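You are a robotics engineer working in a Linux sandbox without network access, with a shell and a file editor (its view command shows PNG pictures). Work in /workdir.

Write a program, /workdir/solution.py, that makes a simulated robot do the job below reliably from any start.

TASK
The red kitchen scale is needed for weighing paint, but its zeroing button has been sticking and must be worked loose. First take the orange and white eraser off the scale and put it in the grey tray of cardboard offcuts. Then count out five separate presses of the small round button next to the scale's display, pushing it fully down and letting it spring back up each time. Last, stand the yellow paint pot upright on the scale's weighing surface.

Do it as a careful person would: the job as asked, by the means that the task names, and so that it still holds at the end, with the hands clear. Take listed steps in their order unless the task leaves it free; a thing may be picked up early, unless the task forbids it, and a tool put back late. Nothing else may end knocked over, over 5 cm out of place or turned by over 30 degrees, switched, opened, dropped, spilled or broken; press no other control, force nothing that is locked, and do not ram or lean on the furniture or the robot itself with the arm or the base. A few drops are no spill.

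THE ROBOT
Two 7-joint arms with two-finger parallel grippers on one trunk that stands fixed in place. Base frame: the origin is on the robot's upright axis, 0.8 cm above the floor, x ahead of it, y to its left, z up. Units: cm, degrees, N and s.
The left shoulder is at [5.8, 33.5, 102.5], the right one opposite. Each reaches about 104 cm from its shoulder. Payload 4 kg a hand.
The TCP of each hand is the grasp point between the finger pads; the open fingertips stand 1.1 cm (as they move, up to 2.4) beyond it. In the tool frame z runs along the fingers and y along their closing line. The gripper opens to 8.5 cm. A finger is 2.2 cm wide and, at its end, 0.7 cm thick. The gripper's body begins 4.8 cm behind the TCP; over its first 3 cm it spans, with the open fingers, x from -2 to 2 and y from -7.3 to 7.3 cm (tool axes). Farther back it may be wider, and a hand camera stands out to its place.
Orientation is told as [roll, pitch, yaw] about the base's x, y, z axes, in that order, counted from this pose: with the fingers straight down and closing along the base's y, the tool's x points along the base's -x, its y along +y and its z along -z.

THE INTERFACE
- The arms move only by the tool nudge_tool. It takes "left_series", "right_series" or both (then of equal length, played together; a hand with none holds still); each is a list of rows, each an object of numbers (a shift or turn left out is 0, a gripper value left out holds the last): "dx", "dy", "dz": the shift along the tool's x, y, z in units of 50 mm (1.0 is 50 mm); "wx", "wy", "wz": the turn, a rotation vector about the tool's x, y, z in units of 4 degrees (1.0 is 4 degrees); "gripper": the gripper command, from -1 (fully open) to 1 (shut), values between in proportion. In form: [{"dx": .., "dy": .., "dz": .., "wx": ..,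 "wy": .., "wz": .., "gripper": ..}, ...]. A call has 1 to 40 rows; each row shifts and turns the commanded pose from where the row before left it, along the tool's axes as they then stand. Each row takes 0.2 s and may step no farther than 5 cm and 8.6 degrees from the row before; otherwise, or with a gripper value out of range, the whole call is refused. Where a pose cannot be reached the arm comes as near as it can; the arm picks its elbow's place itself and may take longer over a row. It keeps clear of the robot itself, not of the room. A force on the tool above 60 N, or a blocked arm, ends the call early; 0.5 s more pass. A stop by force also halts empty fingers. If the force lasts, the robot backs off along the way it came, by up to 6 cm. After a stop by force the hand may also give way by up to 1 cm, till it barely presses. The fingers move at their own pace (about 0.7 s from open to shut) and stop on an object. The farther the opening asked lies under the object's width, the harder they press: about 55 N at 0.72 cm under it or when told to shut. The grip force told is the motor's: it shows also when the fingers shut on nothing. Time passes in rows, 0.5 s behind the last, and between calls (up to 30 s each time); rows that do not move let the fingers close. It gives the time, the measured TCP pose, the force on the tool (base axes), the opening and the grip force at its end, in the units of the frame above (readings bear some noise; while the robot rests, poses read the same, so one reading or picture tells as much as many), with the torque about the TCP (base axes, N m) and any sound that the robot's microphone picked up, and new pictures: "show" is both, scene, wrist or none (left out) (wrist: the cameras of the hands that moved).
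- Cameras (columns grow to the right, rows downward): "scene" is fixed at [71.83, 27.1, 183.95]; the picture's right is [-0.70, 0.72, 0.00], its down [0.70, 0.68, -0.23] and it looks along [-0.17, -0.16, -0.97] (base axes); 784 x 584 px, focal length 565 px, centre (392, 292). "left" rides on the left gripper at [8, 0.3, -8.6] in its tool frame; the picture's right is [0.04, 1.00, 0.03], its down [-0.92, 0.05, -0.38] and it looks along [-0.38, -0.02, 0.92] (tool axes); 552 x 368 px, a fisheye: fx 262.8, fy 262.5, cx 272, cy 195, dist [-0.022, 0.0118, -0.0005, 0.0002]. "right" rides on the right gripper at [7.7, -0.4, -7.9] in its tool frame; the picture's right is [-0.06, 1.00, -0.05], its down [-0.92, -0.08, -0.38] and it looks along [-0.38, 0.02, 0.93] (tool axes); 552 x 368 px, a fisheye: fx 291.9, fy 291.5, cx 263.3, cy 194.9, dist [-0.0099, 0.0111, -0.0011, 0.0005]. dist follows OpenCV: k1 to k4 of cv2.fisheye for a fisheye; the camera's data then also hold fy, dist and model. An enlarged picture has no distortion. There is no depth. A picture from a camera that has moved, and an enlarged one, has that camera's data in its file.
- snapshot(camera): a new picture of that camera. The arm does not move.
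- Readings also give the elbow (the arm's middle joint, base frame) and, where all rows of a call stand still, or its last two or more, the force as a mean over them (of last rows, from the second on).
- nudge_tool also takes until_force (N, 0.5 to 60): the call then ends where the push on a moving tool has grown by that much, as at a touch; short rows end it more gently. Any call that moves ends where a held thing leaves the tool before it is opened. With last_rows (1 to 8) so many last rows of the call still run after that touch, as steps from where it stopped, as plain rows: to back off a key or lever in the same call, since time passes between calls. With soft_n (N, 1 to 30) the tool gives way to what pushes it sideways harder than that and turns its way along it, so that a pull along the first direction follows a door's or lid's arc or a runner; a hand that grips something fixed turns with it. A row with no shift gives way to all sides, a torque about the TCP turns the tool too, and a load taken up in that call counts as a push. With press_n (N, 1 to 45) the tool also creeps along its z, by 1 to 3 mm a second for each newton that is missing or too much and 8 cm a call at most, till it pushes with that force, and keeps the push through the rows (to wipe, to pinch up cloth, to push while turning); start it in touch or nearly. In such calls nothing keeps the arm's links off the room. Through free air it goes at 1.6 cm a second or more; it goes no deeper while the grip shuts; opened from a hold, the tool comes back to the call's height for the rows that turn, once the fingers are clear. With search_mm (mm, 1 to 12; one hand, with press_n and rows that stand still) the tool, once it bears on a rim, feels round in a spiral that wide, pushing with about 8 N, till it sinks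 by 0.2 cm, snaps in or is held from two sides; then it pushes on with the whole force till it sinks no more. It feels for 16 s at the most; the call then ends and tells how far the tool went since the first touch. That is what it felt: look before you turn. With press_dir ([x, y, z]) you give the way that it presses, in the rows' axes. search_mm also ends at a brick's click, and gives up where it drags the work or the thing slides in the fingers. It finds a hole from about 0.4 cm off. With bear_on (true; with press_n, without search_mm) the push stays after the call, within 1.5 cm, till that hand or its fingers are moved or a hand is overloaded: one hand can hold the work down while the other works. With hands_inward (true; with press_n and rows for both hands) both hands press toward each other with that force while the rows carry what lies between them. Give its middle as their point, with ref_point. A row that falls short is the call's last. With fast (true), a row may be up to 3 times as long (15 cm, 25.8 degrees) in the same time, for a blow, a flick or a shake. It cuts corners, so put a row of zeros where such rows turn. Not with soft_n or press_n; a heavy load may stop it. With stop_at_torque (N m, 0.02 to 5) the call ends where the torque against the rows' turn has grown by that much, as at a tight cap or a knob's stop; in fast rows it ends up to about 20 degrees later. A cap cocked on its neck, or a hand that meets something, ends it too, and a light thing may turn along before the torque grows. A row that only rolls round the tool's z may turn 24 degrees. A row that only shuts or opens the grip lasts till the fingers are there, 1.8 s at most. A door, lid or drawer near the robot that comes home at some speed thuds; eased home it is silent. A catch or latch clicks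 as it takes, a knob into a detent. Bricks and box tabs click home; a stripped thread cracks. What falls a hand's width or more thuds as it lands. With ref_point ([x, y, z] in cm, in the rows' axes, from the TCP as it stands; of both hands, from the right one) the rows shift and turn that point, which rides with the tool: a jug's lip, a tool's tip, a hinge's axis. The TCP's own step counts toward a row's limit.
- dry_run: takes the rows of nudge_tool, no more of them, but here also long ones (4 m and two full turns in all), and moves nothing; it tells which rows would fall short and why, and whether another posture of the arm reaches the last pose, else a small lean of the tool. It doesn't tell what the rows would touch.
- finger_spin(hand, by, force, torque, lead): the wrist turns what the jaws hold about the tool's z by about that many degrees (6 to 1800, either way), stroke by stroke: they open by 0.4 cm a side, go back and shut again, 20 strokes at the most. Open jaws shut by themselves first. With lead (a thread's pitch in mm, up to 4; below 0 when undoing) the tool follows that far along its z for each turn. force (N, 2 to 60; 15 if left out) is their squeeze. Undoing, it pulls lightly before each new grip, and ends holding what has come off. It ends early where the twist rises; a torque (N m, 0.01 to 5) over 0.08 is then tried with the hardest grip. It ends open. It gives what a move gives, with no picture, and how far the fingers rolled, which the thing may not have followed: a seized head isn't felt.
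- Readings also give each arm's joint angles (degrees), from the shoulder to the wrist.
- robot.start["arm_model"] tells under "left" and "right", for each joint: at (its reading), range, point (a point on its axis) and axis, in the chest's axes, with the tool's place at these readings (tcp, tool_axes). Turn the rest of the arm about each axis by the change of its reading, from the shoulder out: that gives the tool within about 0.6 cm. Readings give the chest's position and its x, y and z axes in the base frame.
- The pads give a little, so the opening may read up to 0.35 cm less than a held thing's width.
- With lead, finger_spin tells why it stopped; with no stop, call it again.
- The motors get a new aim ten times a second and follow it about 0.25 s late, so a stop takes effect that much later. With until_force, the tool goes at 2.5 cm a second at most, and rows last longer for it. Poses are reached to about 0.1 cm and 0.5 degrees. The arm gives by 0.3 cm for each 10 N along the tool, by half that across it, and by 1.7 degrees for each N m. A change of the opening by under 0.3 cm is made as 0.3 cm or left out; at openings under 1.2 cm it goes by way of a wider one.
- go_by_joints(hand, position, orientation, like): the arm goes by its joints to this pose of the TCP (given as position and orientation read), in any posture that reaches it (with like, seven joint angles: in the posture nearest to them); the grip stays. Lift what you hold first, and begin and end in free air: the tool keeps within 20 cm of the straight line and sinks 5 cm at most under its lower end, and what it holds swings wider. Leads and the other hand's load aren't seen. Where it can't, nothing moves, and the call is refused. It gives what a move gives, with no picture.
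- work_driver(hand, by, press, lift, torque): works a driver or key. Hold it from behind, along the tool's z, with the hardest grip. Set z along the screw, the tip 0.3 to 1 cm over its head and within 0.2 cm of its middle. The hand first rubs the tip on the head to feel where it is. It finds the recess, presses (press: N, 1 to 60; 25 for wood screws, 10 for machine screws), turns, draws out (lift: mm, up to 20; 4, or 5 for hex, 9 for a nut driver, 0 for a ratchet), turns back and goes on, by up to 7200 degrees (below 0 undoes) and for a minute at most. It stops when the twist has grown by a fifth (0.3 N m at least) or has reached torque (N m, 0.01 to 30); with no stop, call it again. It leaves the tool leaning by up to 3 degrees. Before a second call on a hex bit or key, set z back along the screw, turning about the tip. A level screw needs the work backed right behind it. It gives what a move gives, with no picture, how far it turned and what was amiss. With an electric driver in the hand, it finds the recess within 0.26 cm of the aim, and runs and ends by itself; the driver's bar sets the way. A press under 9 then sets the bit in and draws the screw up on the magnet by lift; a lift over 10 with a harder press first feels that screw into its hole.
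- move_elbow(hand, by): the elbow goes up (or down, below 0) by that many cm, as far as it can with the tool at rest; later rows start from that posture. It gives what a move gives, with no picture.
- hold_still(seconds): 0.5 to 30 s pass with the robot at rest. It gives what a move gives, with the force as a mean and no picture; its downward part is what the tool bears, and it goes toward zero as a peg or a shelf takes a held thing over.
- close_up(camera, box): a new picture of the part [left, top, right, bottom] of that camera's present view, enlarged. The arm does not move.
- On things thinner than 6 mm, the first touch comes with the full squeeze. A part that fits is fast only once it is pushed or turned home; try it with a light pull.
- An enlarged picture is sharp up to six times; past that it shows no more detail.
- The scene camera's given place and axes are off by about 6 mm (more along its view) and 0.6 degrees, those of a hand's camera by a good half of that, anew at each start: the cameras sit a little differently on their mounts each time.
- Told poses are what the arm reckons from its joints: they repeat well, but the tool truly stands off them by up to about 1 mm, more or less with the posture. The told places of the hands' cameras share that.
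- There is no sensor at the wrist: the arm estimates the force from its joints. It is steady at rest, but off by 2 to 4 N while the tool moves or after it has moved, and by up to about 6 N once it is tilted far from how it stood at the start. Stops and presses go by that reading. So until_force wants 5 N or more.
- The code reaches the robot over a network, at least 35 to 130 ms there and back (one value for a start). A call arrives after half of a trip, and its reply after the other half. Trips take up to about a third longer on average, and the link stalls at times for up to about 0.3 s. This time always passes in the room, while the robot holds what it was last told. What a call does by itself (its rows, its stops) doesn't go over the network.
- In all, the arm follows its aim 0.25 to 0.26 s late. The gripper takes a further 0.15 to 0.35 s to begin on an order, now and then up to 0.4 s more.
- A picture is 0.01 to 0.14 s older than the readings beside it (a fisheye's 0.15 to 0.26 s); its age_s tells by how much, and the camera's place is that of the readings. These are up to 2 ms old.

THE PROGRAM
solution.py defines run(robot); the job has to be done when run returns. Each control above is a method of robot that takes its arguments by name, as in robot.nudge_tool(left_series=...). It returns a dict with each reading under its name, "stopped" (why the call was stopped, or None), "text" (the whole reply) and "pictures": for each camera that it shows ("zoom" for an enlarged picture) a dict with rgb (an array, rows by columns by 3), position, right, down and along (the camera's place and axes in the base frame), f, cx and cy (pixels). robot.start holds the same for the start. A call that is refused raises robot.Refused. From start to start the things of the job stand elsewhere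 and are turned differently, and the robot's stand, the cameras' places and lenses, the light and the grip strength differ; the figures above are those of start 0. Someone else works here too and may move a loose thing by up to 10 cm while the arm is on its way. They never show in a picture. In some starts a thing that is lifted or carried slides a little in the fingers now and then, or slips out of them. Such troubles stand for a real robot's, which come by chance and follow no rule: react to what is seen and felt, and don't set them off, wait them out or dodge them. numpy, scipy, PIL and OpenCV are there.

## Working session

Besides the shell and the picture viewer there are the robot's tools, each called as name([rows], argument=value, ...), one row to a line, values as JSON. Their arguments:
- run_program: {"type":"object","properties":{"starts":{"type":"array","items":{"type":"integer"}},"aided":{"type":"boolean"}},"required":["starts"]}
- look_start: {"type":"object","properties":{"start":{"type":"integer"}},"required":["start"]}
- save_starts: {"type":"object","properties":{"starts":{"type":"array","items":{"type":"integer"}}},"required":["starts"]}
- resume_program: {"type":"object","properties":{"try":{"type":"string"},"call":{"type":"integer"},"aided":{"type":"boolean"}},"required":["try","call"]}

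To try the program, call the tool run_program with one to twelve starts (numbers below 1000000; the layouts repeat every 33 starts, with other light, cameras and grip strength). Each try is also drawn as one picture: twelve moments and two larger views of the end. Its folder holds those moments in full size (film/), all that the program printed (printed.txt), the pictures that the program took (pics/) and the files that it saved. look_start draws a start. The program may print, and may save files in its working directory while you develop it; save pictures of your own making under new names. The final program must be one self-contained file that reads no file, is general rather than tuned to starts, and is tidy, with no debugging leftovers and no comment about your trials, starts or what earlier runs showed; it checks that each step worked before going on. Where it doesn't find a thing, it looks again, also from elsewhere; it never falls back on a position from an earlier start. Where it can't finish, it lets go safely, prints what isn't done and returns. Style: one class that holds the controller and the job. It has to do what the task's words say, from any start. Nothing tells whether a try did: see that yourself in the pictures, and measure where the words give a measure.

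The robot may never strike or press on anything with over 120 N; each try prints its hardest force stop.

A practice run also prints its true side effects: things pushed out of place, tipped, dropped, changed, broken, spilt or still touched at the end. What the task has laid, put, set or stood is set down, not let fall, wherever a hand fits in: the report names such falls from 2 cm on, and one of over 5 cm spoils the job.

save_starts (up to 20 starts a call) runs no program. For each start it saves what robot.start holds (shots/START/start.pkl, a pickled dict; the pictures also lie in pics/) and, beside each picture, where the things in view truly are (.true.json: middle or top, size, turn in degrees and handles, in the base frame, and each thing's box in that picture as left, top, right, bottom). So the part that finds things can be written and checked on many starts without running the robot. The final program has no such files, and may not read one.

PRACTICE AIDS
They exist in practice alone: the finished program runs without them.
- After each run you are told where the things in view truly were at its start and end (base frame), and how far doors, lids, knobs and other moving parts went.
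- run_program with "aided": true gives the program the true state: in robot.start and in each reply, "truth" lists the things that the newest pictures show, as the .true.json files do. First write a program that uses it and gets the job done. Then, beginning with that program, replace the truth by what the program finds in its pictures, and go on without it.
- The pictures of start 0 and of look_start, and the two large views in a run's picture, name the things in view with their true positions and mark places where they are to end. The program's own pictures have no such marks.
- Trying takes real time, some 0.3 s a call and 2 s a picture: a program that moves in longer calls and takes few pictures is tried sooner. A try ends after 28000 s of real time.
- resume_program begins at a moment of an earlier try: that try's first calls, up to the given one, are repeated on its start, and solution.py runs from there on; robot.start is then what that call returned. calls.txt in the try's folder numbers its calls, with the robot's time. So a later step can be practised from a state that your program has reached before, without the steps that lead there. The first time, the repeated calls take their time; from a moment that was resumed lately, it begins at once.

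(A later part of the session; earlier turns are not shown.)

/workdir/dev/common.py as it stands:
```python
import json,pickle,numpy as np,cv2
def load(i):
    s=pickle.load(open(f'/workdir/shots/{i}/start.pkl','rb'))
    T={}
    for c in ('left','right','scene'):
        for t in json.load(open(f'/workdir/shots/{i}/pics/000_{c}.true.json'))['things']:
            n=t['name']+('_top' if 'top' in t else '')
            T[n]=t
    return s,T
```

```bash
cd /workdir; grep -v -E "^(left_|chest|right_[eoj]|\{)" runs/004_start0/printed.txt | tail -n 44 | cut -c1-220; cat runs/004_start0/pics/010_zoom.json; python3 -c "
import cv2,numpy as np
d='runs/004_start0/pics/'
ims=[cv2.imread(d+n+'.png') for n in ('007_right','008_right','009_right','012_right','022_right','010_zoom')]
print(ims[-1].shape)
ims=[cv2.resize(i,(552,368)) for i in ims]
cv2.imwrite('dev/w.png',np.vstack([np.hstack(ims[k:k+3]) for k in range(0,6,3)]))
"
```

```text
right_finger_force: 44.2
right joints allow a turn about the tool's z of: [230.0, -230.0]
right t 20.8 goal [55.48 -4.99 85.53] err [ 0.03  0.08 -0.03] 0.39 F [-0.1, -1.0, 1.1] j [21.5, 35.9, -11.7, 99.9, 15.8, 25.4, -13.4] None
right t 21.5 goal [55.48 -4.99 84.03] err [ 0.01 -0.04  0.01] 0.36 F [-1.4, -1.0, 1.2] j [22.3, 37.2, -10.6, 100.8, 16.7, 23.1, -13.7] None
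0 22.9 [55.48, -4.99, 83.96] [0.3, 20.0, -149.7] [-0.8, -0.9, 0.7] 0.0 [-0.0] []
1 24.2 [55.53, -4.99, 83.86] [0.3, 20.0, -149.7] [-0.5, -1.1, 0.7] 0.0 [-0.0] []
2 25.6 [55.5, -4.99, 83.77] [0.3, 20.0, -149.7] [-0.8, -0.9, 0.8] 0.0 [-0.0] []
3 27.0 [55.5, -4.99, 83.67] [0.3, 20.0, -149.7] [-0.6, -1.1, 0.9] 0.0 [-0.0] []
4 28.4 [55.5, -5.0, 83.58] [0.3, 20.0, -149.7] [-0.6, -1.3, 0.6] 0.0 [-0.0] []
5 29.7 [55.49, -5.0, 83.47] [0.3, 20.0, -149.7] [-0.6, -0.7, 0.7] 0.0 [-0.0] []
6 31.1 [55.5, -4.99, 83.45] [0.3, 20.1, -149.7] [-0.5, -0.6, 2.9] 0.0 [-0.0] []
7 32.5 [55.5, -4.99, 83.43] [0.3, 20.1, -149.7] [-0.9, -0.9, 4.8] 0.0 [0.01] []
8 33.8 [55.5, -4.99, 83.43] [0.3, 20.1, -149.7] [-0.9, -0.8, 4.6] 0.0 [0.01] []
9 35.2 [55.5, -4.98, 83.4] [0.3, 20.1, -149.7] [-1.2, -0.9, 5.7] 0.0 [0.05] []
10 36.5 [55.5, -4.98, 83.36] [0.3, 20.1, -149.7] [-1.8, -1.4, 7.5] 0.0 [0.09] ['heard: click']
11 37.9 [55.51, -4.98, 83.33] [0.3, 20.1, -149.7] [-2.1, -1.5, 8.0] 0.0 [0.1] []
12 39.3 [55.51, -4.98, 83.3] [0.3, 20.1, -149.7] [-2.5, -2.1, 9.3] 0.0 [0.13] []
13 40.6 [55.52, -5.0, 83.24] [0.4, 20.2, -149.7] [-3.2, -2.3, 10.9] 0.0 [0.17] []
0 42.0 [55.52, -5.0, 83.35] [-2.2, -1.5, 7.6] 0.1 []
1 43.4 [55.52, -5.0, 83.4] [-1.3, -0.9, 5.8] 0.05 []
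2 44.7 [55.51, -5.0, 83.45] [-0.5, -0.7, 3.4] -0.0 []
3 46.1 [55.52, -5.0, 83.56] [-0.7, -0.3, 0.6] -0.0 []
4 47.4 [55.53, -5.0, 83.77] [-1.2, 0.4, 0.4] -0.0 []
5 48.8 [55.5, -4.99, 83.94] [-1.6, -0.7, 0.0] -0.0 []
6 50.1 [55.5, -4.99, 84.14] [-1.3, -0.6, 0.3] -0.0 []
right t 52.0 goal [55.48 -4.99 82.03] err [ 0.01 -0.02  1.43] 0.34 F [-1.1, -0.8, 2.5] j [22.6, 37.8, -10.2, 100.9, 16.7, 22.5, -13.8] stopped in row 7 (right hand): the force on the tool changed by as much as was asked;
time: 52.0
right_position: [55.49, -5.01, 83.46]
right_wrist_force: [-1.1, -0.8, 2.5]
right_moment: [0.3, 0.01, -0.17]
right_finger_force: 44.7
right joints allow a turn about the tool's z of: [230.0, -230.0]
stopped in row 7 (right hand): the force on the tool changed by as much as was asked; the commanded pose now lies on the row's line, as far along as the tool got
right t 52.8 goal [55.48 -4.99 84.53] err [-0.02  0.02 -0.  ] 0.39 F [-0.8, -0.3, 1.2] j [21.9, 36.8, -11.1, 100.3, 15.9, 24.3, -13.5] None
right t 56.3 goal [55.48 -4.99 82.03] err [ 0.07 -0.01  1.38] 0.19 F [-2.2, -0.8, 5.3] j [22.1, 37.9, -10.6, 100.9, 16.4, 22.2, -13.4] stopped in row 13 (right hand): the force on the tool changed by as much as was asked
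time: 56.3
right_position: [55.55, -5.0, 83.41]
right_wrist_force: [-2.2, -0.8, 5.3]
right_moment: [0.29, -0.01, -0.2]
right_finger_force: 45.0
right joints allow a turn about the tool's z of: [230.0, -230.0]
heard: click
stopped in row 13 (right hand): the force on the tool changed by as much as was asked; the commanded pose now lies on the row's line, as far along as the tool got
right t 57.5 goal [55.48 -4.99 93.53] err [ 0.02  0.04 -0.16] 0.26 F [-0.3, -0.4, 0.2] j [18.9, 29.3, -15.3, 94.4, 12.6, 37.5, -9.6] None
{"position": [58.89, -2.33, 100.86], "right": [0.4338, -0.9008, 0.0202], "down": [-0.9005, -0.4328, 0.0428], "along": [-0.0298, -0.0368, -0.9988], "f": 729.9, "cx": 237.9, "cy": 260.4, "age_s": 0.23}(552, 552, 3)
```

View /workdir/dev/w.png

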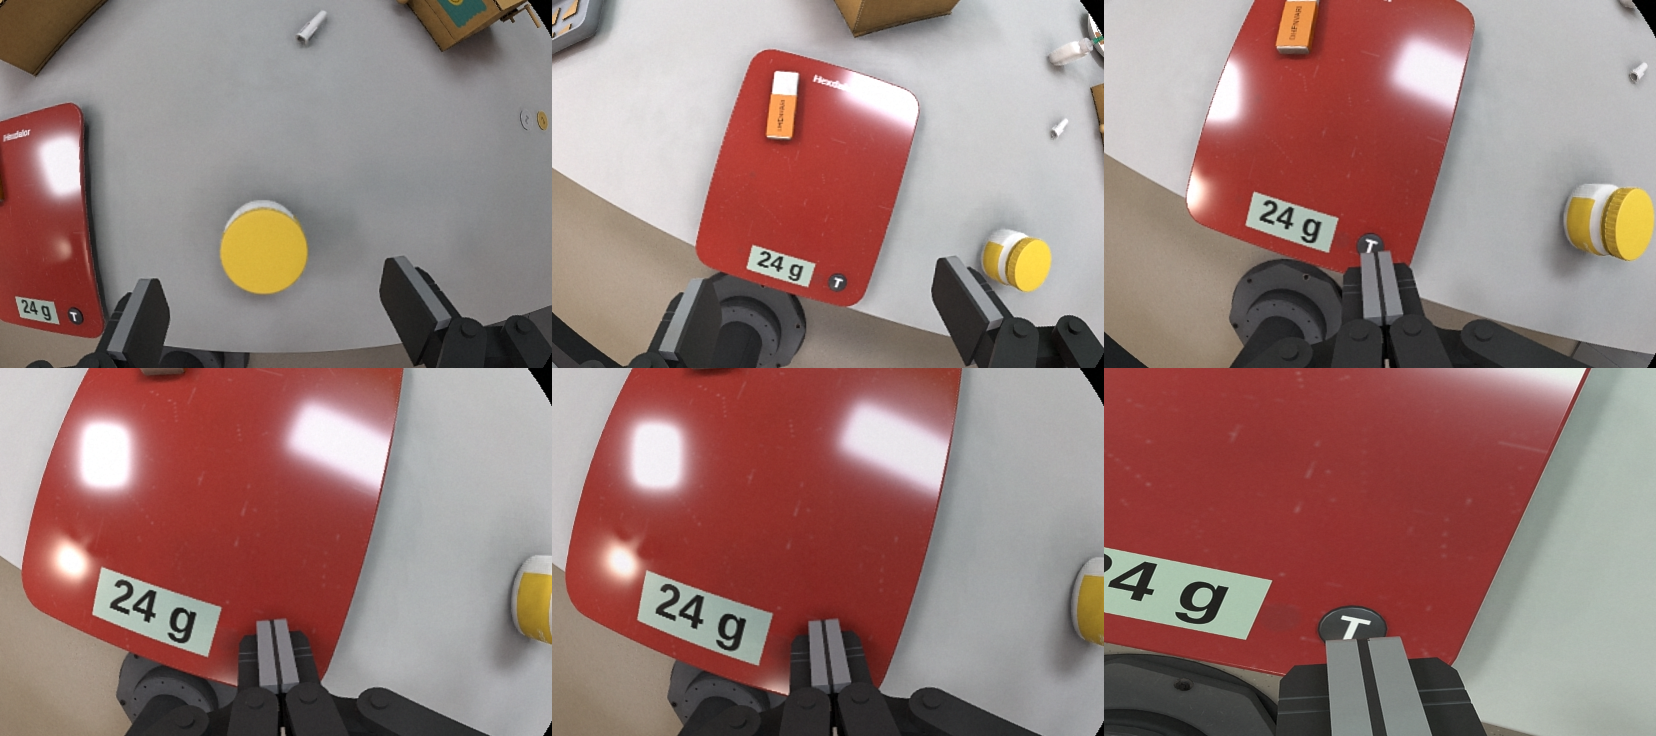

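```bash
cd /workdir; cat >> dev/common.py <<'E'
import glob,os
def truth(i):
    T={}
    for d in glob.glob('/workdir/shots/*'):
        k=int(os.path.basename(d))
        if k%33==i%33:
            for f in glob.glob(d+'/pics/*.true.json'):
                for t in json.load(open(f))['things']:
                    T[t['name']+('_top' if 'top' in t else '')]=t
    if 'kitchen scale' not in T:
        p=T['kitchen scale pan_top']; k=p['size'][0]/15.3; a=np.radians(p['yaw']+90)
        T['kitchen scale']=dict(centre=[p['top'][0]-1.83*k*np.cos(a),p['top'][1]-1.83*k*np.sin(a),p['top'][2]-.95],size=[17.8*k,23*k,1.9*k],yaw=p['yaw'],foot_top_z=[p['top'][2]-1.9*k,p['top'][2]])
    if 'offcut tray' not in T:
        p=T['offcut tray_top']; k=p['size'][0]/13.8
        T['offcut tray']=dict(centre=p['top'],size=[15.7*k,11.5*k,4.2*k],yaw=p['yaw'],foot_top_z=[p['top'][2]-.4,p['top'][2]+3.8*k])
    return T
def project(p,X):
    d=np.asarray(X,float)-p['position']
    x,y,z=d@np.array(p['right']),d@np.array(p['down']),d@np.array(p['along'])
    if p.get('model')=='fisheye':
        r=np.hypot(x,y)+1e-9; t=np.arctan2(r,z); k=p['dist']
        s=t*(1+k[0]*t**2+k[1]*t**4+k[2]*t**6+k[3]*t**8)/r
    else: s=1/z
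    return p['cx']+p['f']*x*s,p['cy']+p.get('fy',p['f'])*y*s
def rect(p,c,yaw,hw,hh,res):
    a=np.radians(yaw); u=np.array([np.cos(a),np.sin(a),0]); v=np.array([np.sin(a),-np.cos(a),0])
    gx,gy=np.meshgrid(np.arange(-hw,hw,res),np.arange(-hh,hh,res))
    U,V=project(p,np.array(c)+gx[...,None]*u+gy[...,None]*v)
    return cv2.remap(p['rgb'],U.astype('f4'),V.astype('f4'),cv2.INTER_LINEAR)
def sheet(ims,n,name):
    while len(ims)%n: ims.append(np.zeros_like(ims[0]))
    cv2.imwrite(name,np.vstack([np.hstack(ims[k:k+n]) for k in range(0,len(ims),n)])[...,::-1])
E
python3 -c "
import sys; sys.path.insert(0,'dev')
from common import *
pr=[];ims=[];tr=[];bl=[];hs=[]
for i in range(33):
    s,_=load(i);T=truth(i)
    b=T['kitchen scale tare button'];S=T['kitchen scale'];k=S['size'][1]/23
    pr.append(b['handles'][0][2]-S['foot_top_z'][1])
    a=np.radians(S['yaw']); R=np.array([[np.cos(a),np.sin(a)],[-np.sin(a),np.cos(a)]])
    bl.append(R@(np.array(b['centre'][:2])-S['centre'][:2])/k)
    t0=T['yellow paint pot']['foot_top_z'][0]
    hs.append(np.array([S['foot_top_z'][1]-t0,T['yellow paint lid']['foot_top_z'][1]-t0 if 'yellow paint lid' in T else np.nan,*T['eraser']['size'],*T['offcut tray']['size'],T['yellow paint pot']['size'][0],S['size'][0],t0+.8,T['eraser']['tilt']])/k)
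    if b['centre'][0]<58: ims.append(rect(s['pictures']['scene'],[*S['centre'][:2],t0],S['yaw'],13,22,.12))
    t=T['offcut tray']
    if i<16: tr.append(rect(s['pictures']['scene'],[*t['centre'][:2],t['foot_top_z'][1]],t['yaw'],13,10,.12))
print(np.mean(pr),np.mean(bl,0),np.std(bl,0)); print(np.nanmean(hs,0).round(2),np.nanstd(hs,0).round(2))
sheet(ims[:16],8,'dev/a.png');sheet(tr,8,'dev/b.png')
cv2.imwrite('dev/w.png',np.vstack([cv2.imread('dev/a.png'),cv2.imread('dev/b.png')]))
print([i for i in range(33) if truth(i)['kitchen scale tare button']['centre'][0]<58])
"
```

```text
0.2666666666666653 [ 5.73840823 -9.00177813] [0.07179948 0.05620963]
[ 1.88  6.64  6.49  2.31  1.2  15.69 11.51  4.19  6.06 17.78 80.18  0.  ] [0.04 0.05 0.03 0.03 0.03 0.03 0.03 0.02 0.03 0.05 0.58 0.  ]
[0, 2, 4, 5, 11, 13, 16, 18, 20, 21, 22, 25, 26, 28, 29, 30, 31, 32]
```

View /workdir/dev/w.png

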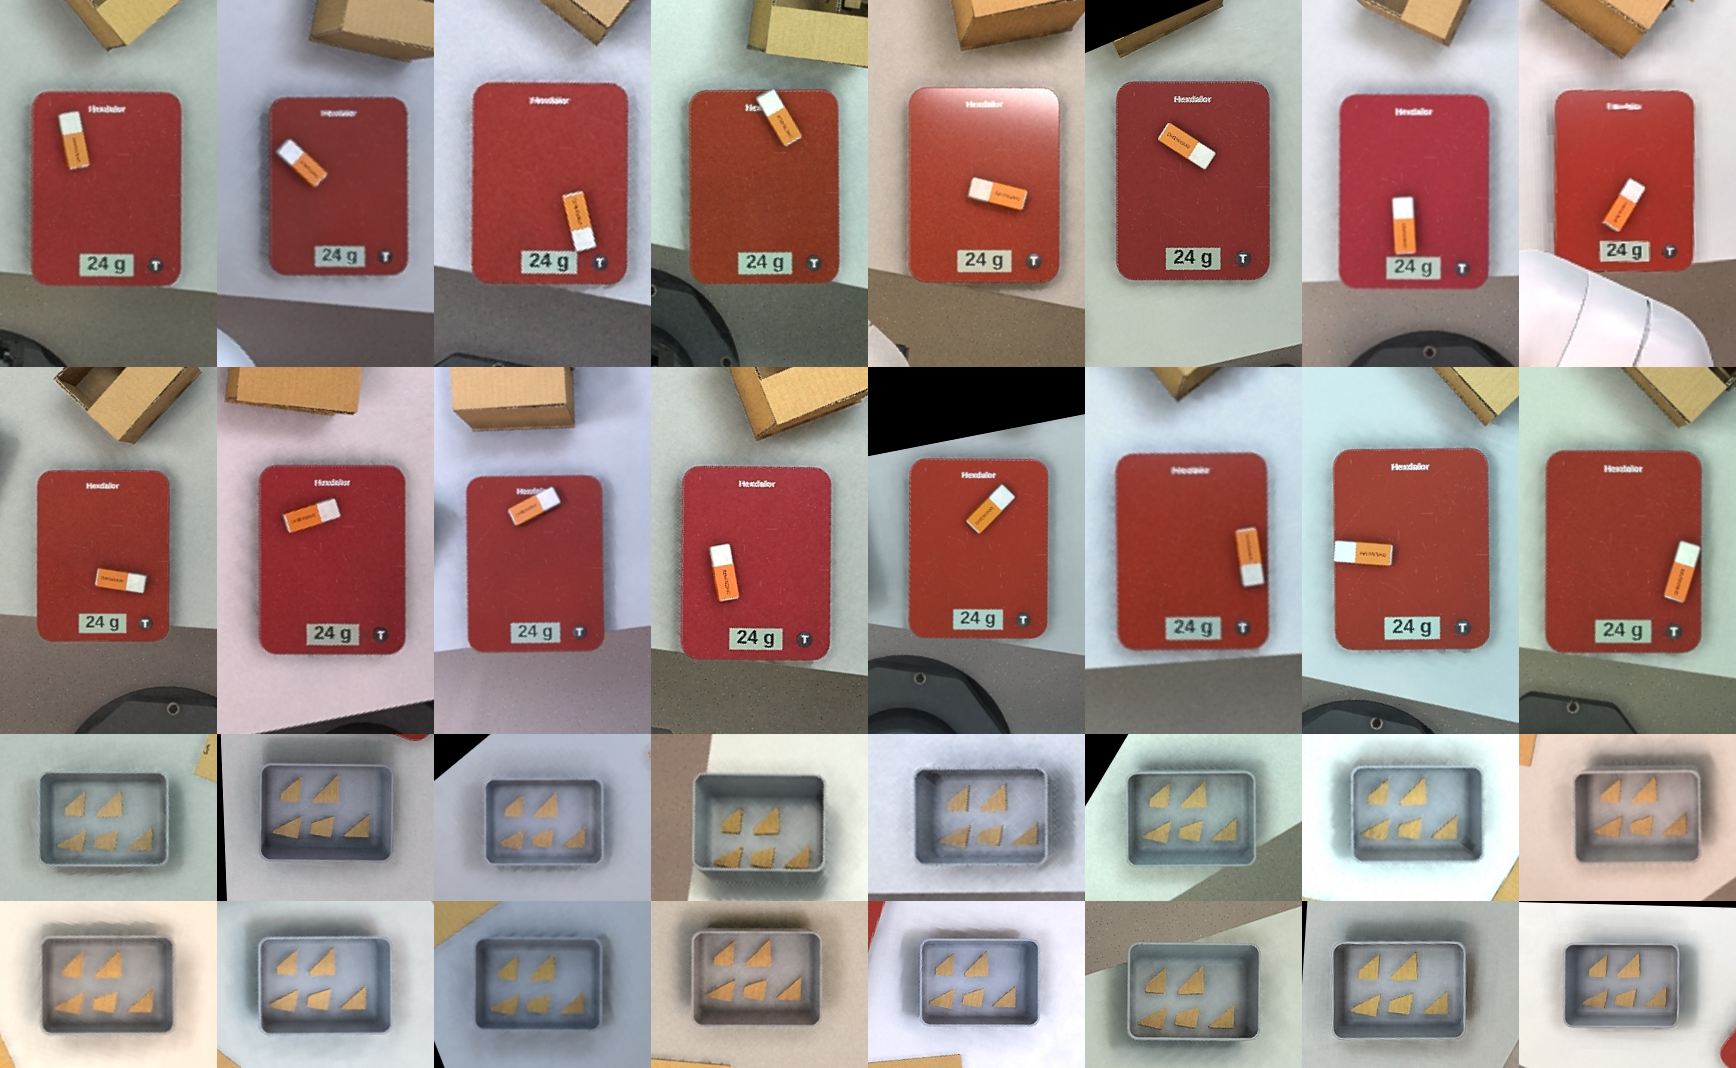

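```bash
cd /workdir; cat > dev/col.py <<'E'
import sys; sys.path.insert(0,'dev')
from common import *
from collections import defaultdict
D=defaultdict(list)
for i in range(40):
    s,_=load(i);T=truth(i)
    S=T['kitchen scale'];k=S['size'][1]/23
    for c,p in s['pictures'].items():
        rgb=p['rgb'].astype('f4'); px=rgb[::4,::4].reshape(-1,3)
        pale=px[(px.min(1)>.6*px.max(1))]; v=pale.sum(1); w=np.median(pale[(v>=np.percentile(v,65))&(v<=np.percentile(v,95))],0)
        q=dict(p); q['rgb']=rgb/w.astype('f4')
        def samp(n,c0,yaw,hw,hh):
            r=rect(q,c0,yaw,hw,hh,.1).reshape(-1,3); m=np.median(r,0)
            h=cv2.cvtColor(m[None,None].astype('f4'),cv2.COLOR_RGB2HSV)[0,0]; h[0]=(h[0]+180)%360-180
            if h[1]>.25 and h[2]>.35 or n=='white' and h[2]>.6: D[n,c=='scene'].append(h)
        e=T['eraser'];a=np.radians(e['yaw']);u=np.array([np.cos(a),np.sin(a),0])
        samp('sleeve',np.array(e['centre'])-1*u+[0,0,.6],e['yaw'],1.2,.8)
        samp('white',np.array(e['centre'])+2.2*u+[0,0,.6],e['yaw'],.5,.5)
        samp('red',np.array(S['centre'])+[0,0,.9],S['yaw'],8,10)
        samp('lid',np.array(T['yellow paint pot']['centre'])+[0,0,3.5],0,1.5,1.5)
        if 'cardboard top panel' in T: t=T['cardboard top panel'];samp('card',t['centre'],t['yaw'],5,2)
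for n in sorted(D):
    a=np.array(D[n]); print(n,len(a),*[np.percentile(a[:,j],[0,5,50,95,100]).round(2).tolist() for j in range(3)])
E
python3 dev/col.py
```

```text
('card', False) 16 [31.97, 32.16, 35.88, 38.68, 40.22] [0.38, 0.41, 0.44, 0.5, 0.5] [0.62, 0.87, 1.07, 1.21, 1.25]
('card', True) 7 [30.05, 30.15, 33.42, 35.01, 35.31] [0.43, 0.43, 0.45, 0.51, 0.52] [1.0, 1.01, 1.06, 1.18, 1.21]
('lid', False) 71 [39.21, 44.84, 50.33, 59.04, 59.99] [0.26, 0.34, 0.5, 0.67, 0.73] [0.95, 0.98, 1.1, 1.31, 1.37]
('lid', True) 40 [40.43, 42.19, 45.4, 50.47, 55.26] [0.27, 0.55, 0.64, 0.7, 0.74] [0.92, 0.96, 1.09, 1.24, 1.37]
('red', False) 77 [-4.85, -0.74, 4.84, 10.01, 33.13] [0.36, 0.47, 0.64, 0.71, 0.76] [0.4, 0.61, 0.76, 0.92, 0.98]
('red', True) 40 [-4.94, -3.76, 4.31, 8.03, 9.49] [0.6, 0.62, 0.67, 0.75, 0.77] [0.62, 0.65, 0.71, 0.82, 0.93]
('sleeve', False) 60 [14.89, 19.84, 25.48, 32.42, 51.52] [0.31, 0.39, 0.59, 0.7, 0.75] [0.38, 0.67, 1.04, 1.27, 1.31]
('sleeve', True) 40 [-2.88, 20.46, 25.71, 29.31, 33.33] [0.45, 0.62, 0.69, 0.79, 0.79] [0.77, 0.93, 1.1, 1.23, 1.37]
('white', False) 59 [-137.65, -93.47, 11.09, 111.6, 137.42] [0.0, 0.0, 0.03, 0.17, 0.35] [0.9, 0.97, 1.09, 1.28, 1.37]
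('white', True) 40 [-176.77, -123.52, 25.3, 88.27, 160.3] [0.0, 0.01, 0.04, 0.64, 0.73] [0.62, 0.68, 1.12, 1.27, 1.4]
```

```bash
cd /workdir; cat > solution.py <<'E'
"""Clear the kitchen scale, press its zeroing button five times and stand the paint pot on it.

Lengths are in cm, angles in degrees, forces in N, places in the base frame.
"""
from itertools import product
from types import SimpleNamespace

import cv2
import numpy as np
from scipy.spatial.transform import Rotation


class ScaleJob:
    """The arm controller, the vision and the steps of the job."""

    HANDS = ("left", "right")
    DOWN = np.diag([-1.0, 1.0, -1.0])
    UP = np.array([0.0, 0.0, 1.0])
    OPEN = 8.5
    PRESSES = 5

    # Nominal shapes. They are multiplied by self.size, which is measured on the scale.
    SCALE = np.array([23.0, 17.8, 1.9])
    BUTTON_OFFSET = np.array([-9.0, -5.75])
    BUTTON_RADIUS = 0.95
    BUTTON_HEIGHT = 0.27
    PAN_OFFSET = np.array([1.5, 0.0])
    ERASER = np.array([6.5, 2.3, 1.2])
    SLEEVE_LENGTH = 4.2
    TRAY = np.array([15.7, 11.5, 4.2])
    TRAY_FLOOR = 0.4
    POT = np.array([6.1, 6.1, 6.65])
    LID_RADIUS = 2.75

    def __init__(self, robot):
        self.robot = robot
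        self.state = dict(robot.start)
        self.arms = {hand: self.measure_arm(hand) for hand in self.HANDS}
        self.rest_height = max(self.pose(hand)[0][2] for hand in self.HANDS)
        self.parked = set()
        self.size = 1.0
        self.top = self.rest_height - 30.0
        self.scale = self.tray = self.pot = None

    # ------------------------------------------------------------------ geometry

    @staticmethod
    def axes(yaw):
        """The two level axes, as columns, of something turned by yaw."""
        cos, sin = np.cos(np.radians(yaw)), np.sin(np.radians(yaw))
        return np.array([[cos, -sin], [sin, cos]])

    def outside(self, thing, shape, points):
        """How far points lie outside a thing's rectangular outline; negative inside."""
        local = (np.asarray(points)[..., :2] - thing.xy) @ self.axes(thing.yaw)
        return np.max(np.abs(local) - shape[:2] * self.size / 2, axis=-1)

    def on_scale(self, offset, height=0.0):
        xy = self.scale.xy + self.axes(self.scale.yaw) @ offset * self.size
        return np.array([*xy, self.top + height])

    @property
    def table(self):
        return self.top - self.SCALE[2] * self.size

    @property
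    def rim(self):
        return self.table + self.TRAY[2] * self.size

    # ------------------------------------------------------------------ arms

    def measure_arm(self, hand):
        model = self.robot.start["arm_model"][hand]
        shoulder, elbow, wrist = np.array(model["point"])[[1, 3, 5]]
        along = np.dot(model["axis"][6], self.pose(hand)[1][:, 2])
        return SimpleNamespace(
            shoulder=shoulder + self.state["chest position"],
            reach=np.linalg.norm(elbow - shoulder) + np.linalg.norm(wrist - elbow) - 2.5,
            tool=np.linalg.norm(model["tcp"] - wrist),
            unwind=-np.sign(model["at"][6] * along))

    def pose(self, hand):
        turn = Rotation.from_euler("xyz", self.state[hand + "_orientation"], degrees=True)
        return np.array(self.state[hand + "_position"], float), turn.as_matrix() @ self.DOWN

    def attitude(self, heading, lean):
        """Tool axes with the camera toward heading and the fingers leaning out that way."""
        return Rotation.from_euler("yz", [lean, heading + 180], degrees=True).as_matrix() @ self.DOWN

    def bearing(self, hand, point):
        x, y = point[:2] - self.arms[hand].shoulder[:2]
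        return np.degrees(np.arctan2(y, x))

    def spare_reach(self, hand, position, attitude):
        arm = self.arms[hand]
        return arm.reach - np.linalg.norm(position - arm.tool * attitude[:, 2] - arm.shoulder)

    def nearest_hand(self, point):
        return min(self.HANDS, key=lambda h: np.linalg.norm(point[:2] - self.arms[h].shoulder[:2]))

    @staticmethod
    def finger_length(opening):
        """How far the fingertips stand beyond the TCP; they swing forward as they shut."""
        return np.sqrt(5.7 ** 2 - (opening / 2 - 0.6) ** 2) - 3.3

    def tip_drop(self, attitude, opening):
        """How far the lowest fingertip edge lies under the TCP."""
        return self.finger_length(opening) * -attitude[2, 2] + 1.1 * abs(attitude[2, 0])

    def play(self, hand, rows, **options):
        self.parked.discard(hand)
        for first in range(0, len(rows), 40):
            reply = self.robot.nudge_tool(**{hand + "_series": rows[first:first + 40]}, **options)
            self.state.update(reply)
            if reply["stopped"]:
                break
        return reply

    def shift(self, hand, way, attitude=None, speed=20.0, still=1, **options):
        """Move the TCP by way along a straight line, easing in and out, then stand still."""
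        start = self.pose(hand)[1]
        turn = np.zeros(3)
        if attitude is not None:
            turn = Rotation.from_matrix(start.T @ attitude).as_rotvec(degrees=True)
        count = int(max(np.linalg.norm(way) / (0.2 * speed), np.linalg.norm(turn) / 8.0))
        shares = np.array([0.35, 0.7] + [1.0] * (count - 1) + [0.7, 0.35] if count else [1.0])
        rows, done = [], 0.0
        for share in shares / shares.sum():
            tool = start @ Rotation.from_rotvec(turn * done, degrees=True).as_matrix()
            values = [*(tool.T @ way * share / 5.0), *(turn * share / 4.0)]
            rows.append(dict(zip(("dx", "dy", "dz", "wx", "wy", "wz"), map(float, values))))
            done += share
        return self.play(hand, rows + [{"dz": 0.0}] * still, **options)

    def move(self, hand, position, attitude=None, **options):
        return self.shift(hand, position - self.pose(hand)[0], attitude, **options)

    def rise(self, hand, height, **options):
        missing = height - self.pose(hand)[0][2]
        if missing > 0.3:
            self.shift(hand, missing * self.UP, **options)

    def travel(self, hand, position, attitude):
        """Bring an empty hand to a pose in free air, passing over the things on the table."""
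        if np.linalg.norm((position - self.pose(hand)[0])[:2]) > 4.0:
            clear = self.table + 14.0
            self.rise(hand, clear)
            if position[2] < clear:
                self.move(hand, np.array([*position[:2], clear]), attitude, still=0)
        for _ in range(3):
            self.move(hand, position, attitude)
            if np.linalg.norm(position - self.pose(hand)[0]) < 0.4:
                return True
        return False

    def park(self, *hands):
        """Draw hands back from the table, with their cameras facing its middle."""
        for hand in hands:
            if hand not in self.parked:
                side = self.arms[hand].shoulder[1]
                self.travel(hand, np.array([42.0, side, self.rest_height]),
                            self.attitude(-25.0 * np.sign(side), 35.0))
                self.parked.add(hand)

    def make_room(self, hand):
        self.park(*(other for other in self.HANDS if other != hand))

    def set_opening(self, hand, opening):
        grip = float(np.clip(1.0 - 2.0 * opening / self.OPEN, -1.0, 1.0))
        self.play(hand, [{"gripper": grip}, {"dz": 0.0}])

    def opening(self, hand):
        return self.state[hand + "_opening"]

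    def push(self, hand):
        return self.state[hand + "_wrist_force"][2]

    def lower_to_touch(self, hand, height):
        """Go down to a touch expected at this TCP height. Gives how much higher it came, or None."""
        for goal, speed in ((height + 1.2, 2.5), (height - 2.0, 0.9)):
            way = goal - self.pose(hand)[0][2]
            if way < -0.2 and self.shift(hand, way * self.UP, speed=speed, still=0, until_force=7.0)["stopped"]:
                return self.pose(hand)[0][2] - height
        return None

    # ------------------------------------------------------------------ pictures

    def picture(self, camera):
        return self.robot.snapshot(camera=camera)["pictures"][camera]

    def look_at(self, hand, point, distance):
        """A picture of point from about that far above it, clear of the fingers."""
        self.make_room(hand)
        in_tool = np.array([8.0 - 0.31 * distance, 0.0, 0.95 * distance - 8.3])
        for lean in range(12, 53, 5):
            attitude = self.attitude(self.bearing(hand, point), lean)
            position = point - attitude @ in_tool
            if self.spare_reach(hand, position, attitude) > 0:
                break
        position[2] = max(position[2], self.table + 14.0)
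        self.travel(hand, position, attitude)
        return self.picture(hand)

    def viewpoints(self, near=None, hand=None):
        """Pictures from ever more places: over near, from the scene camera, along the table."""
        if near is not None:
            point = np.array([*near[:2], self.top])
            for aside in ((0, 0, 0), (-4, 7, 3), (-4, -7, 3)):
                yield self.look_at(hand or self.nearest_hand(point), point + aside, 30.0)
        self.park(*self.HANDS)
        yield self.picture("scene")
        for y in (-45.0, -25.0, -5.0, 15.0, 35.0, 55.0):
            point = np.array([65.0, y, self.top])
            yield self.look_at(self.nearest_hand(point), point, 38.0)

    def find(self, name, see, near=None, hand=None):
        for picture in self.viewpoints(near, hand):
            thing = see(picture)
            if thing:
                return thing
        raise RuntimeError(f"the {name} is not to be seen")

    def top_view(self, picture, height, cell, centre=(68.0, 5.0), half=(38.0, 75.0)):
        """The picture redrawn as a map of the level plane at that height (columns x, rows y).

        Colours are scaled so that the table is white.
        """
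        origin = np.subtract(centre, half)
        xs, ys = np.meshgrid(*(np.arange(0, 2 * h, cell, dtype=np.float32) for h in half))
        offset = np.array([*origin, height]) - picture["position"]
        x, y, z = (xs * a[0] + ys * a[1] + np.dot(offset, a)
                   for a in (picture["right"], picture["down"], picture["along"]))
        if picture.get("model") == "fisheye":
            radius = np.hypot(x, y) + 1e-6
            angle = np.minimum(np.arctan2(radius, z), 1.5)
            gain = angle * np.polyval([*picture["dist"][::-1], 1.0], angle ** 2) / radius
        else:
            gain = 1.0 / np.maximum(z, 1.0)
        columns = picture["cx"] + picture["f"] * x * gain
        rows = picture["cy"] + picture.get("fy", picture["f"]) * y * gain
        rgb = np.asarray(picture["rgb"], np.float32)
        rgb = cv2.remap(rgb / self.white(rgb), np.float32(columns), np.float32(rows), cv2.INTER_LINEAR)
        red, green, blue = cv2.split(rgb)
        return SimpleNamespace(red=red, green=green, blue=blue, origin=origin, cell=cell)

    @staticmethod
    def white(rgb):
        pixels = rgb[::4, ::4].reshape(-1, 3)
        pale = pixels[pixels.min(1) >= 0.6 * pixels.max(1)]
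        low, high = np.percentile(pale.sum(1), [65, 95], method="nearest")
        return np.maximum(np.median(pale[(pale.sum(1) >= low) & (pale.sum(1) <= high)], axis=0), 60)

    @staticmethod
    def blur(view, layer, sigma):
        return cv2.GaussianBlur(np.float32(layer), (0, 0), sigma / view.cell)

    @staticmethod
    def sample(view, layer, points):
        cells = np.round((points - view.origin) / view.cell).astype(int)
        cells = np.clip(cells, 0, np.array(layer.shape[::-1]) - 1)
        return layer[cells[..., 1], cells[..., 0]]

    @staticmethod
    def peak(view, layer):
        _, score, _, cell = cv2.minMaxLoc(layer)
        return SimpleNamespace(xy=view.origin + np.array(cell) * view.cell, yaw=0.0, score=score)

    @staticmethod
    def blobs(view, mask, grain):
        """The rectangles round a mask's patches, with gaps and specks under grain taken out."""
        width = int(grain / view.cell) | 1
        brush = cv2.getStructuringElement(cv2.MORPH_ELLIPSE, (width, width))
        mask = cv2.morphologyEx(np.uint8(mask), cv2.MORPH_CLOSE, brush)
        mask = cv2.morphologyEx(mask, cv2.MORPH_OPEN, brush)
        found = []
        for outline in cv2.findContours(mask, cv2.RETR_EXTERNAL, cv2.CHAIN_APPROX_SIMPLE)[0]:
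            centre, sides, yaw = cv2.minAreaRect(outline)
            found.append(SimpleNamespace(
                xy=view.origin + np.array(centre) * view.cell,
                yaw=yaw if sides[0] >= sides[1] else yaw - 90.0,
                length=(max(sides) + 0.5) * view.cell, width=(min(sides) + 0.5) * view.cell,
                fill=cv2.contourArea(outline) / max(sides[0] * sides[1], 1.0)))
        return found

    def roundness(self, view, layer, radius, faint):
        """For each cell, how much of a circle round it has the layer rising outward (up to 1)."""
        smooth = self.blur(view, layer, max(view.cell, 0.07))
        slope_y, slope_x = np.gradient(smooth, view.cell)
        strength = np.hypot(slope_x, slope_y) + faint
        span = int(1.4 * radius / view.cell)
        ys, xs = np.mgrid[-span:span + 1, -span:span + 1] * view.cell
        distance = np.hypot(xs, ys) + 1e-6
        ring = np.exp(-((distance - radius) / (0.06 + 0.04 * radius)) ** 2)
        ring /= ring.sum() * distance
        return (cv2.filter2D(slope_x / strength, -1, ring * xs)
                + cv2.filter2D(slope_y / strength, -1, ring * ys))

    # ------------------------------------------------------------------ the things

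    def see_scale(self, picture):
        """The red rectangle, with its yaw pointing away from the end that has the button."""
        view = self.top_view(picture, self.top, 0.2)
        excess = view.red - view.green
        red = (excess > 0.3 * view.red) & (excess > 0.15) & (view.green - view.blue < 0.4 * excess)
        for blob in sorted(self.blobs(view, red, 1.0), key=lambda b: -b.length):
            shape = blob.length / blob.width * self.SCALE[1] / self.SCALE[0]
            known = self.scale is None or abs(blob.length / (self.SCALE[0] * self.size) - 1) < 0.07
            if 14.0 < blob.length < 34.0 and abs(shape - 1) < 0.06 and blob.fill > 0.5 and known:
                size = blob.length / self.SCALE[0]
                offset = self.axes(blob.yaw) @ self.BUTTON_OFFSET * size
                ends = [self.best_button(picture, blob.xy + way * offset, size).score for way in (1, -1)]
                blob.yaw += 180.0 * np.argmax(ends)
                blob.score = max(ends)
                return blob
        return None

    def best_button(self, picture, near, size):
        view = self.top_view(picture, self.top + self.BUTTON_HEIGHT, 0.04, near[:2], (2.4, 2.4))
        return self.peak(view, self.roundness(view, view.red, self.BUTTON_RADIUS * size, 0.15))

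    def see_scale_and_button(self, picture):
        scale = self.see_scale(picture)
        return scale if scale and scale.score > 0.45 else None

    def see_eraser(self, picture, near=None):
        """The eraser, on the scale or off it, known by its orange sleeve."""
        window = (0.15,) if near is None else (0.08, near[:2], (14.0, 14.0))
        found = []
        for foot in (self.top, self.table):
            view = self.top_view(picture, foot + 0.7 * self.ERASER[2] * self.size, *window)
            orange = self.blur(view, np.minimum(view.red - view.green, 1.5 * (view.green - view.blue)), 0.1)
            for level in (0.14, 0.18, 0.22, 0.27, 0.33):
                for blob in self.blobs(view, orange > level, 0.6):
                    misfit = (abs(blob.length / self.size - self.SLEEVE_LENGTH),
                              abs(blob.width / self.size - self.ERASER[1]))
                    over_scale = self.outside(self.scale, self.SCALE, blob.xy) < 0
                    if misfit[0] > 0.9 or misfit[1] > 1.2 or blob.fill < 0.75 or over_scale != (foot == self.top):
                        continue
                    colour = np.percentile(self.sample(view, orange, self.patch(blob, 0.0, 1.5, 0.6)), 70)
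                    if colour > 0.22:
                        blob.score = colour - 0.06 * sum(misfit)
                        blob.foot = foot
                        found.append(self.add_white_end(view, blob))
        return max(found, key=lambda b: b.score, default=None)

    def patch(self, thing, along, half_length, half_width):
        """A grid of points on a rectangle that lies along a thing's axis."""
        grid = np.stack(np.meshgrid(np.linspace(-1, 1, 9), np.linspace(-1, 1, 5)), axis=-1)
        local = (grid * [half_length, half_width] + [along, 0.0]) * self.size
        return thing.xy + local @ self.axes(thing.yaw).T

    def add_white_end(self, view, sleeve):
        """Go from the sleeve's middle to the eraser's: toward the end that is white and has edges."""
        pale = np.minimum(view.green, view.blue)
        ends = []
        for along in (3.1, -3.1):
            inner = self.sample(view, pale, self.patch(sleeve, along, 0.5, 0.6))
            beside = self.sample(view, pale, self.patch(sleeve, along, 0.5, 1.8)[[0, -1]])
            ends.append(np.percentile(inner, 30) - 0.7 * beside.mean())
        way = np.clip((ends[0] - ends[1]) / 0.15, -1.0, 1.0)
        sleeve.xy = sleeve.xy + way * self.size * self.axes(sleeve.yaw)[:, 0]
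        return sleeve

    def see_tray(self, picture):
        """The tray: small cardboard pieces on grey, with a light rim round them."""
        view = self.top_view(picture, self.rim, 0.2)
        warm = view.red - view.blue
        card = (warm > 0.25 * view.red) & (view.green - view.blue > 0.3 * warm) & (view.red > 0.35)
        grey = (np.abs(warm) < 0.15) & (view.green > 0.2) & (view.green < 0.85)
        pieces = np.zeros_like(warm)
        for blob in self.blobs(view, card, 0.5):
            if 1.0 < blob.width < 3.6 and blob.length < 5.5:
                column, row = np.round((blob.xy - view.origin) / view.cell).astype(int)
                pieces[row, column] = 1.0
        likely = self.blur(view, pieces, 3.0) * self.blur(view, grey, 3.0)
        for _ in range(3):
            spot = self.peak(view, likely)
            tray = self.see_rim(picture, spot.xy, 6.0) if spot.score > 1e-4 else None
            if tray:
                return tray
            column, row = (spot.xy - view.origin) / view.cell
            cv2.circle(likely, (int(column), int(row)), int(9.0 / view.cell), 0.0, -1)
        return None

    def see_rim(self, picture, near, within):
        """The best fit of the tray's rim, a thin light line, within that far of near."""
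        view = self.top_view(picture, self.rim, 0.15, near, (within + 10.5,) * 2)
        light = np.log(view.green + view.blue + 0.3)
        line = np.clip((self.blur(view, light, 0.12) - self.blur(view, light, 0.45)) / 0.04, -1.0, 1.0)
        line = self.blur(view, line, 0.12)
        half = self.TRAY[:2] * self.size / 2 - 0.15
        corner = half - 1.3 + 1.3 * np.array([self.axes(a)[:, 0] for a in range(0, 91, 15)])
        outline = np.vstack([corner, corner[::-1] * [-1, 1], -corner, corner[::-1] * [1, -1]])
        span = int(10.5 / view.cell)
        fits = []
        for yaw in range(-90, 90, 2):
            stencil = np.zeros((2 * span + 1,) * 2, np.float32)
            cells = np.round(outline @ self.axes(yaw).T / view.cell + span).astype(np.int32)
            cv2.polylines(stencil, [cells], True, 1.0)
            fit = self.peak(view, cv2.matchTemplate(line, stencil / stencil.sum(), cv2.TM_CCORR))
            fits.append(SimpleNamespace(xy=fit.xy + span * view.cell, yaw=yaw, score=fit.score))
        best = max(fits, key=lambda f: f.score)
        return best if best.score > 0.45 else None

    def see_pot(self, picture, near=None):
        """The upright pot, on the scale or off it, known by its round yellow lid."""
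        window = (0.2,) if near is None else (0.08, near[:2], (15.0, 15.0))
        radius = self.LID_RADIUS * self.size
        found = []
        for foot in (self.top, self.table):
            view = self.top_view(picture, foot + self.POT[2] * self.size, *window)
            yellow = np.clip(np.minimum(2 * view.green - view.red, view.red) - view.blue, 0.0, None)
            filled = np.clip(self.blur(view, yellow, 0.4 * radius) / 0.18, 0.0, 1.0)
            pot = self.peak(view, self.roundness(view, -yellow, radius, 0.08) * filled)
            pot.foot = foot
            if pot.score > 0.4 and (self.outside(self.scale, self.SCALE, pot.xy) < 0) == (foot == self.top):
                found.append(pot)
        return max(found, key=lambda p: p.score, default=None)

    def survey(self):
        """Turn the hand cameras outward, then triangulate the scale's place, height and size."""
        for hand in self.HANDS:
            self.play(hand, [{"wz": 4.0 * float(self.arms[hand].unwind)}] * 7)
            self.park(hand)
        pictures = [self.picture(camera) for camera in ("scene", *self.HANDS)]
        sightings = [(p["position"], seen) for p in pictures if (seen := self.see_scale(p))]
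        more = self.viewpoints(sightings[0][1].xy if sightings else None)
        while not self.triangulate(sightings):
            picture = next(more, None)
            if picture is None:
                raise RuntimeError("the scale is not to be seen")
            if seen := self.see_scale(picture):
                sightings = sightings[-2:] + [(picture["position"], seen)]
        self.tray = self.see_tray(pictures[0]) or self.find("tray", self.see_tray)
        self.pot = self.see_pot(pictures[0]) or self.find("paint pot", self.see_pot)
        return self.see_eraser(pictures[0]) or self.find("eraser", self.see_eraser, self.scale.xy)

    def triangulate(self, sightings):
        """Solve for the scale's middle, height and length, if the sightings agree on them."""
        if len(sightings) < 3 or max(seen.score for _, seen in sightings) < 0.45:
            return False
        equations, values = [], []
        for eye, seen in sightings:
            above = eye[2] - self.top
            length = (seen.length + seen.width) * self.SCALE[0] / self.SCALE[:2].sum()
            slopes = np.array([*(seen.xy - eye[:2]), length]) / above
            weight = min(1.0, 45.0 / above)
            equations.append(weight * np.column_stack([np.eye(3), slopes]))
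            values.append(weight * np.array([*seen.xy, length]))
        equations, values = np.vstack(equations), np.concatenate(values)
        solution = np.linalg.lstsq(equations, values, rcond=None)[0]
        if np.abs(equations @ solution - values).max() > 1.5:
            return False
        clearest = max((seen for _, seen in sightings), key=lambda s: s.score)
        self.scale = SimpleNamespace(xy=solution[:2], yaw=clearest.yaw)
        self.size = (solution[2] - 0.3) / self.SCALE[0]
        self.top += solution[3]
        return True

    # ------------------------------------------------------------------ grasp planning

    def hand_points(self, position, attitude, opening):
        """Points on the outside of the fingers and of the gripper's body."""
        tip, half = self.finger_length(opening), opening / 2
        levels = [(1.1, half + 0.7, tip), (1.1, half + 1.4, tip - 1.2), (1.2, half + 1.6, tip - 2.4),
                  (1.4, half + 1.8, tip - 3.6), (2.0, half + 3.0, tip - 4.8), (2.0, 7.3, -4.8)]
        points = [(sx * x, sy * y, z) for x, y, z in levels for sx in (-1, 0, 1) for sy in (-1, -0.6, 0.6, 1)]
        return position + np.array(points) @ attitude.T

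    def clearance(self, points, foot):
        """The least gap from points to the tray's walls, the button and, from the table, the scale."""
        wall = np.abs(self.outside(self.tray, self.TRAY, points) + 0.5) - 0.5
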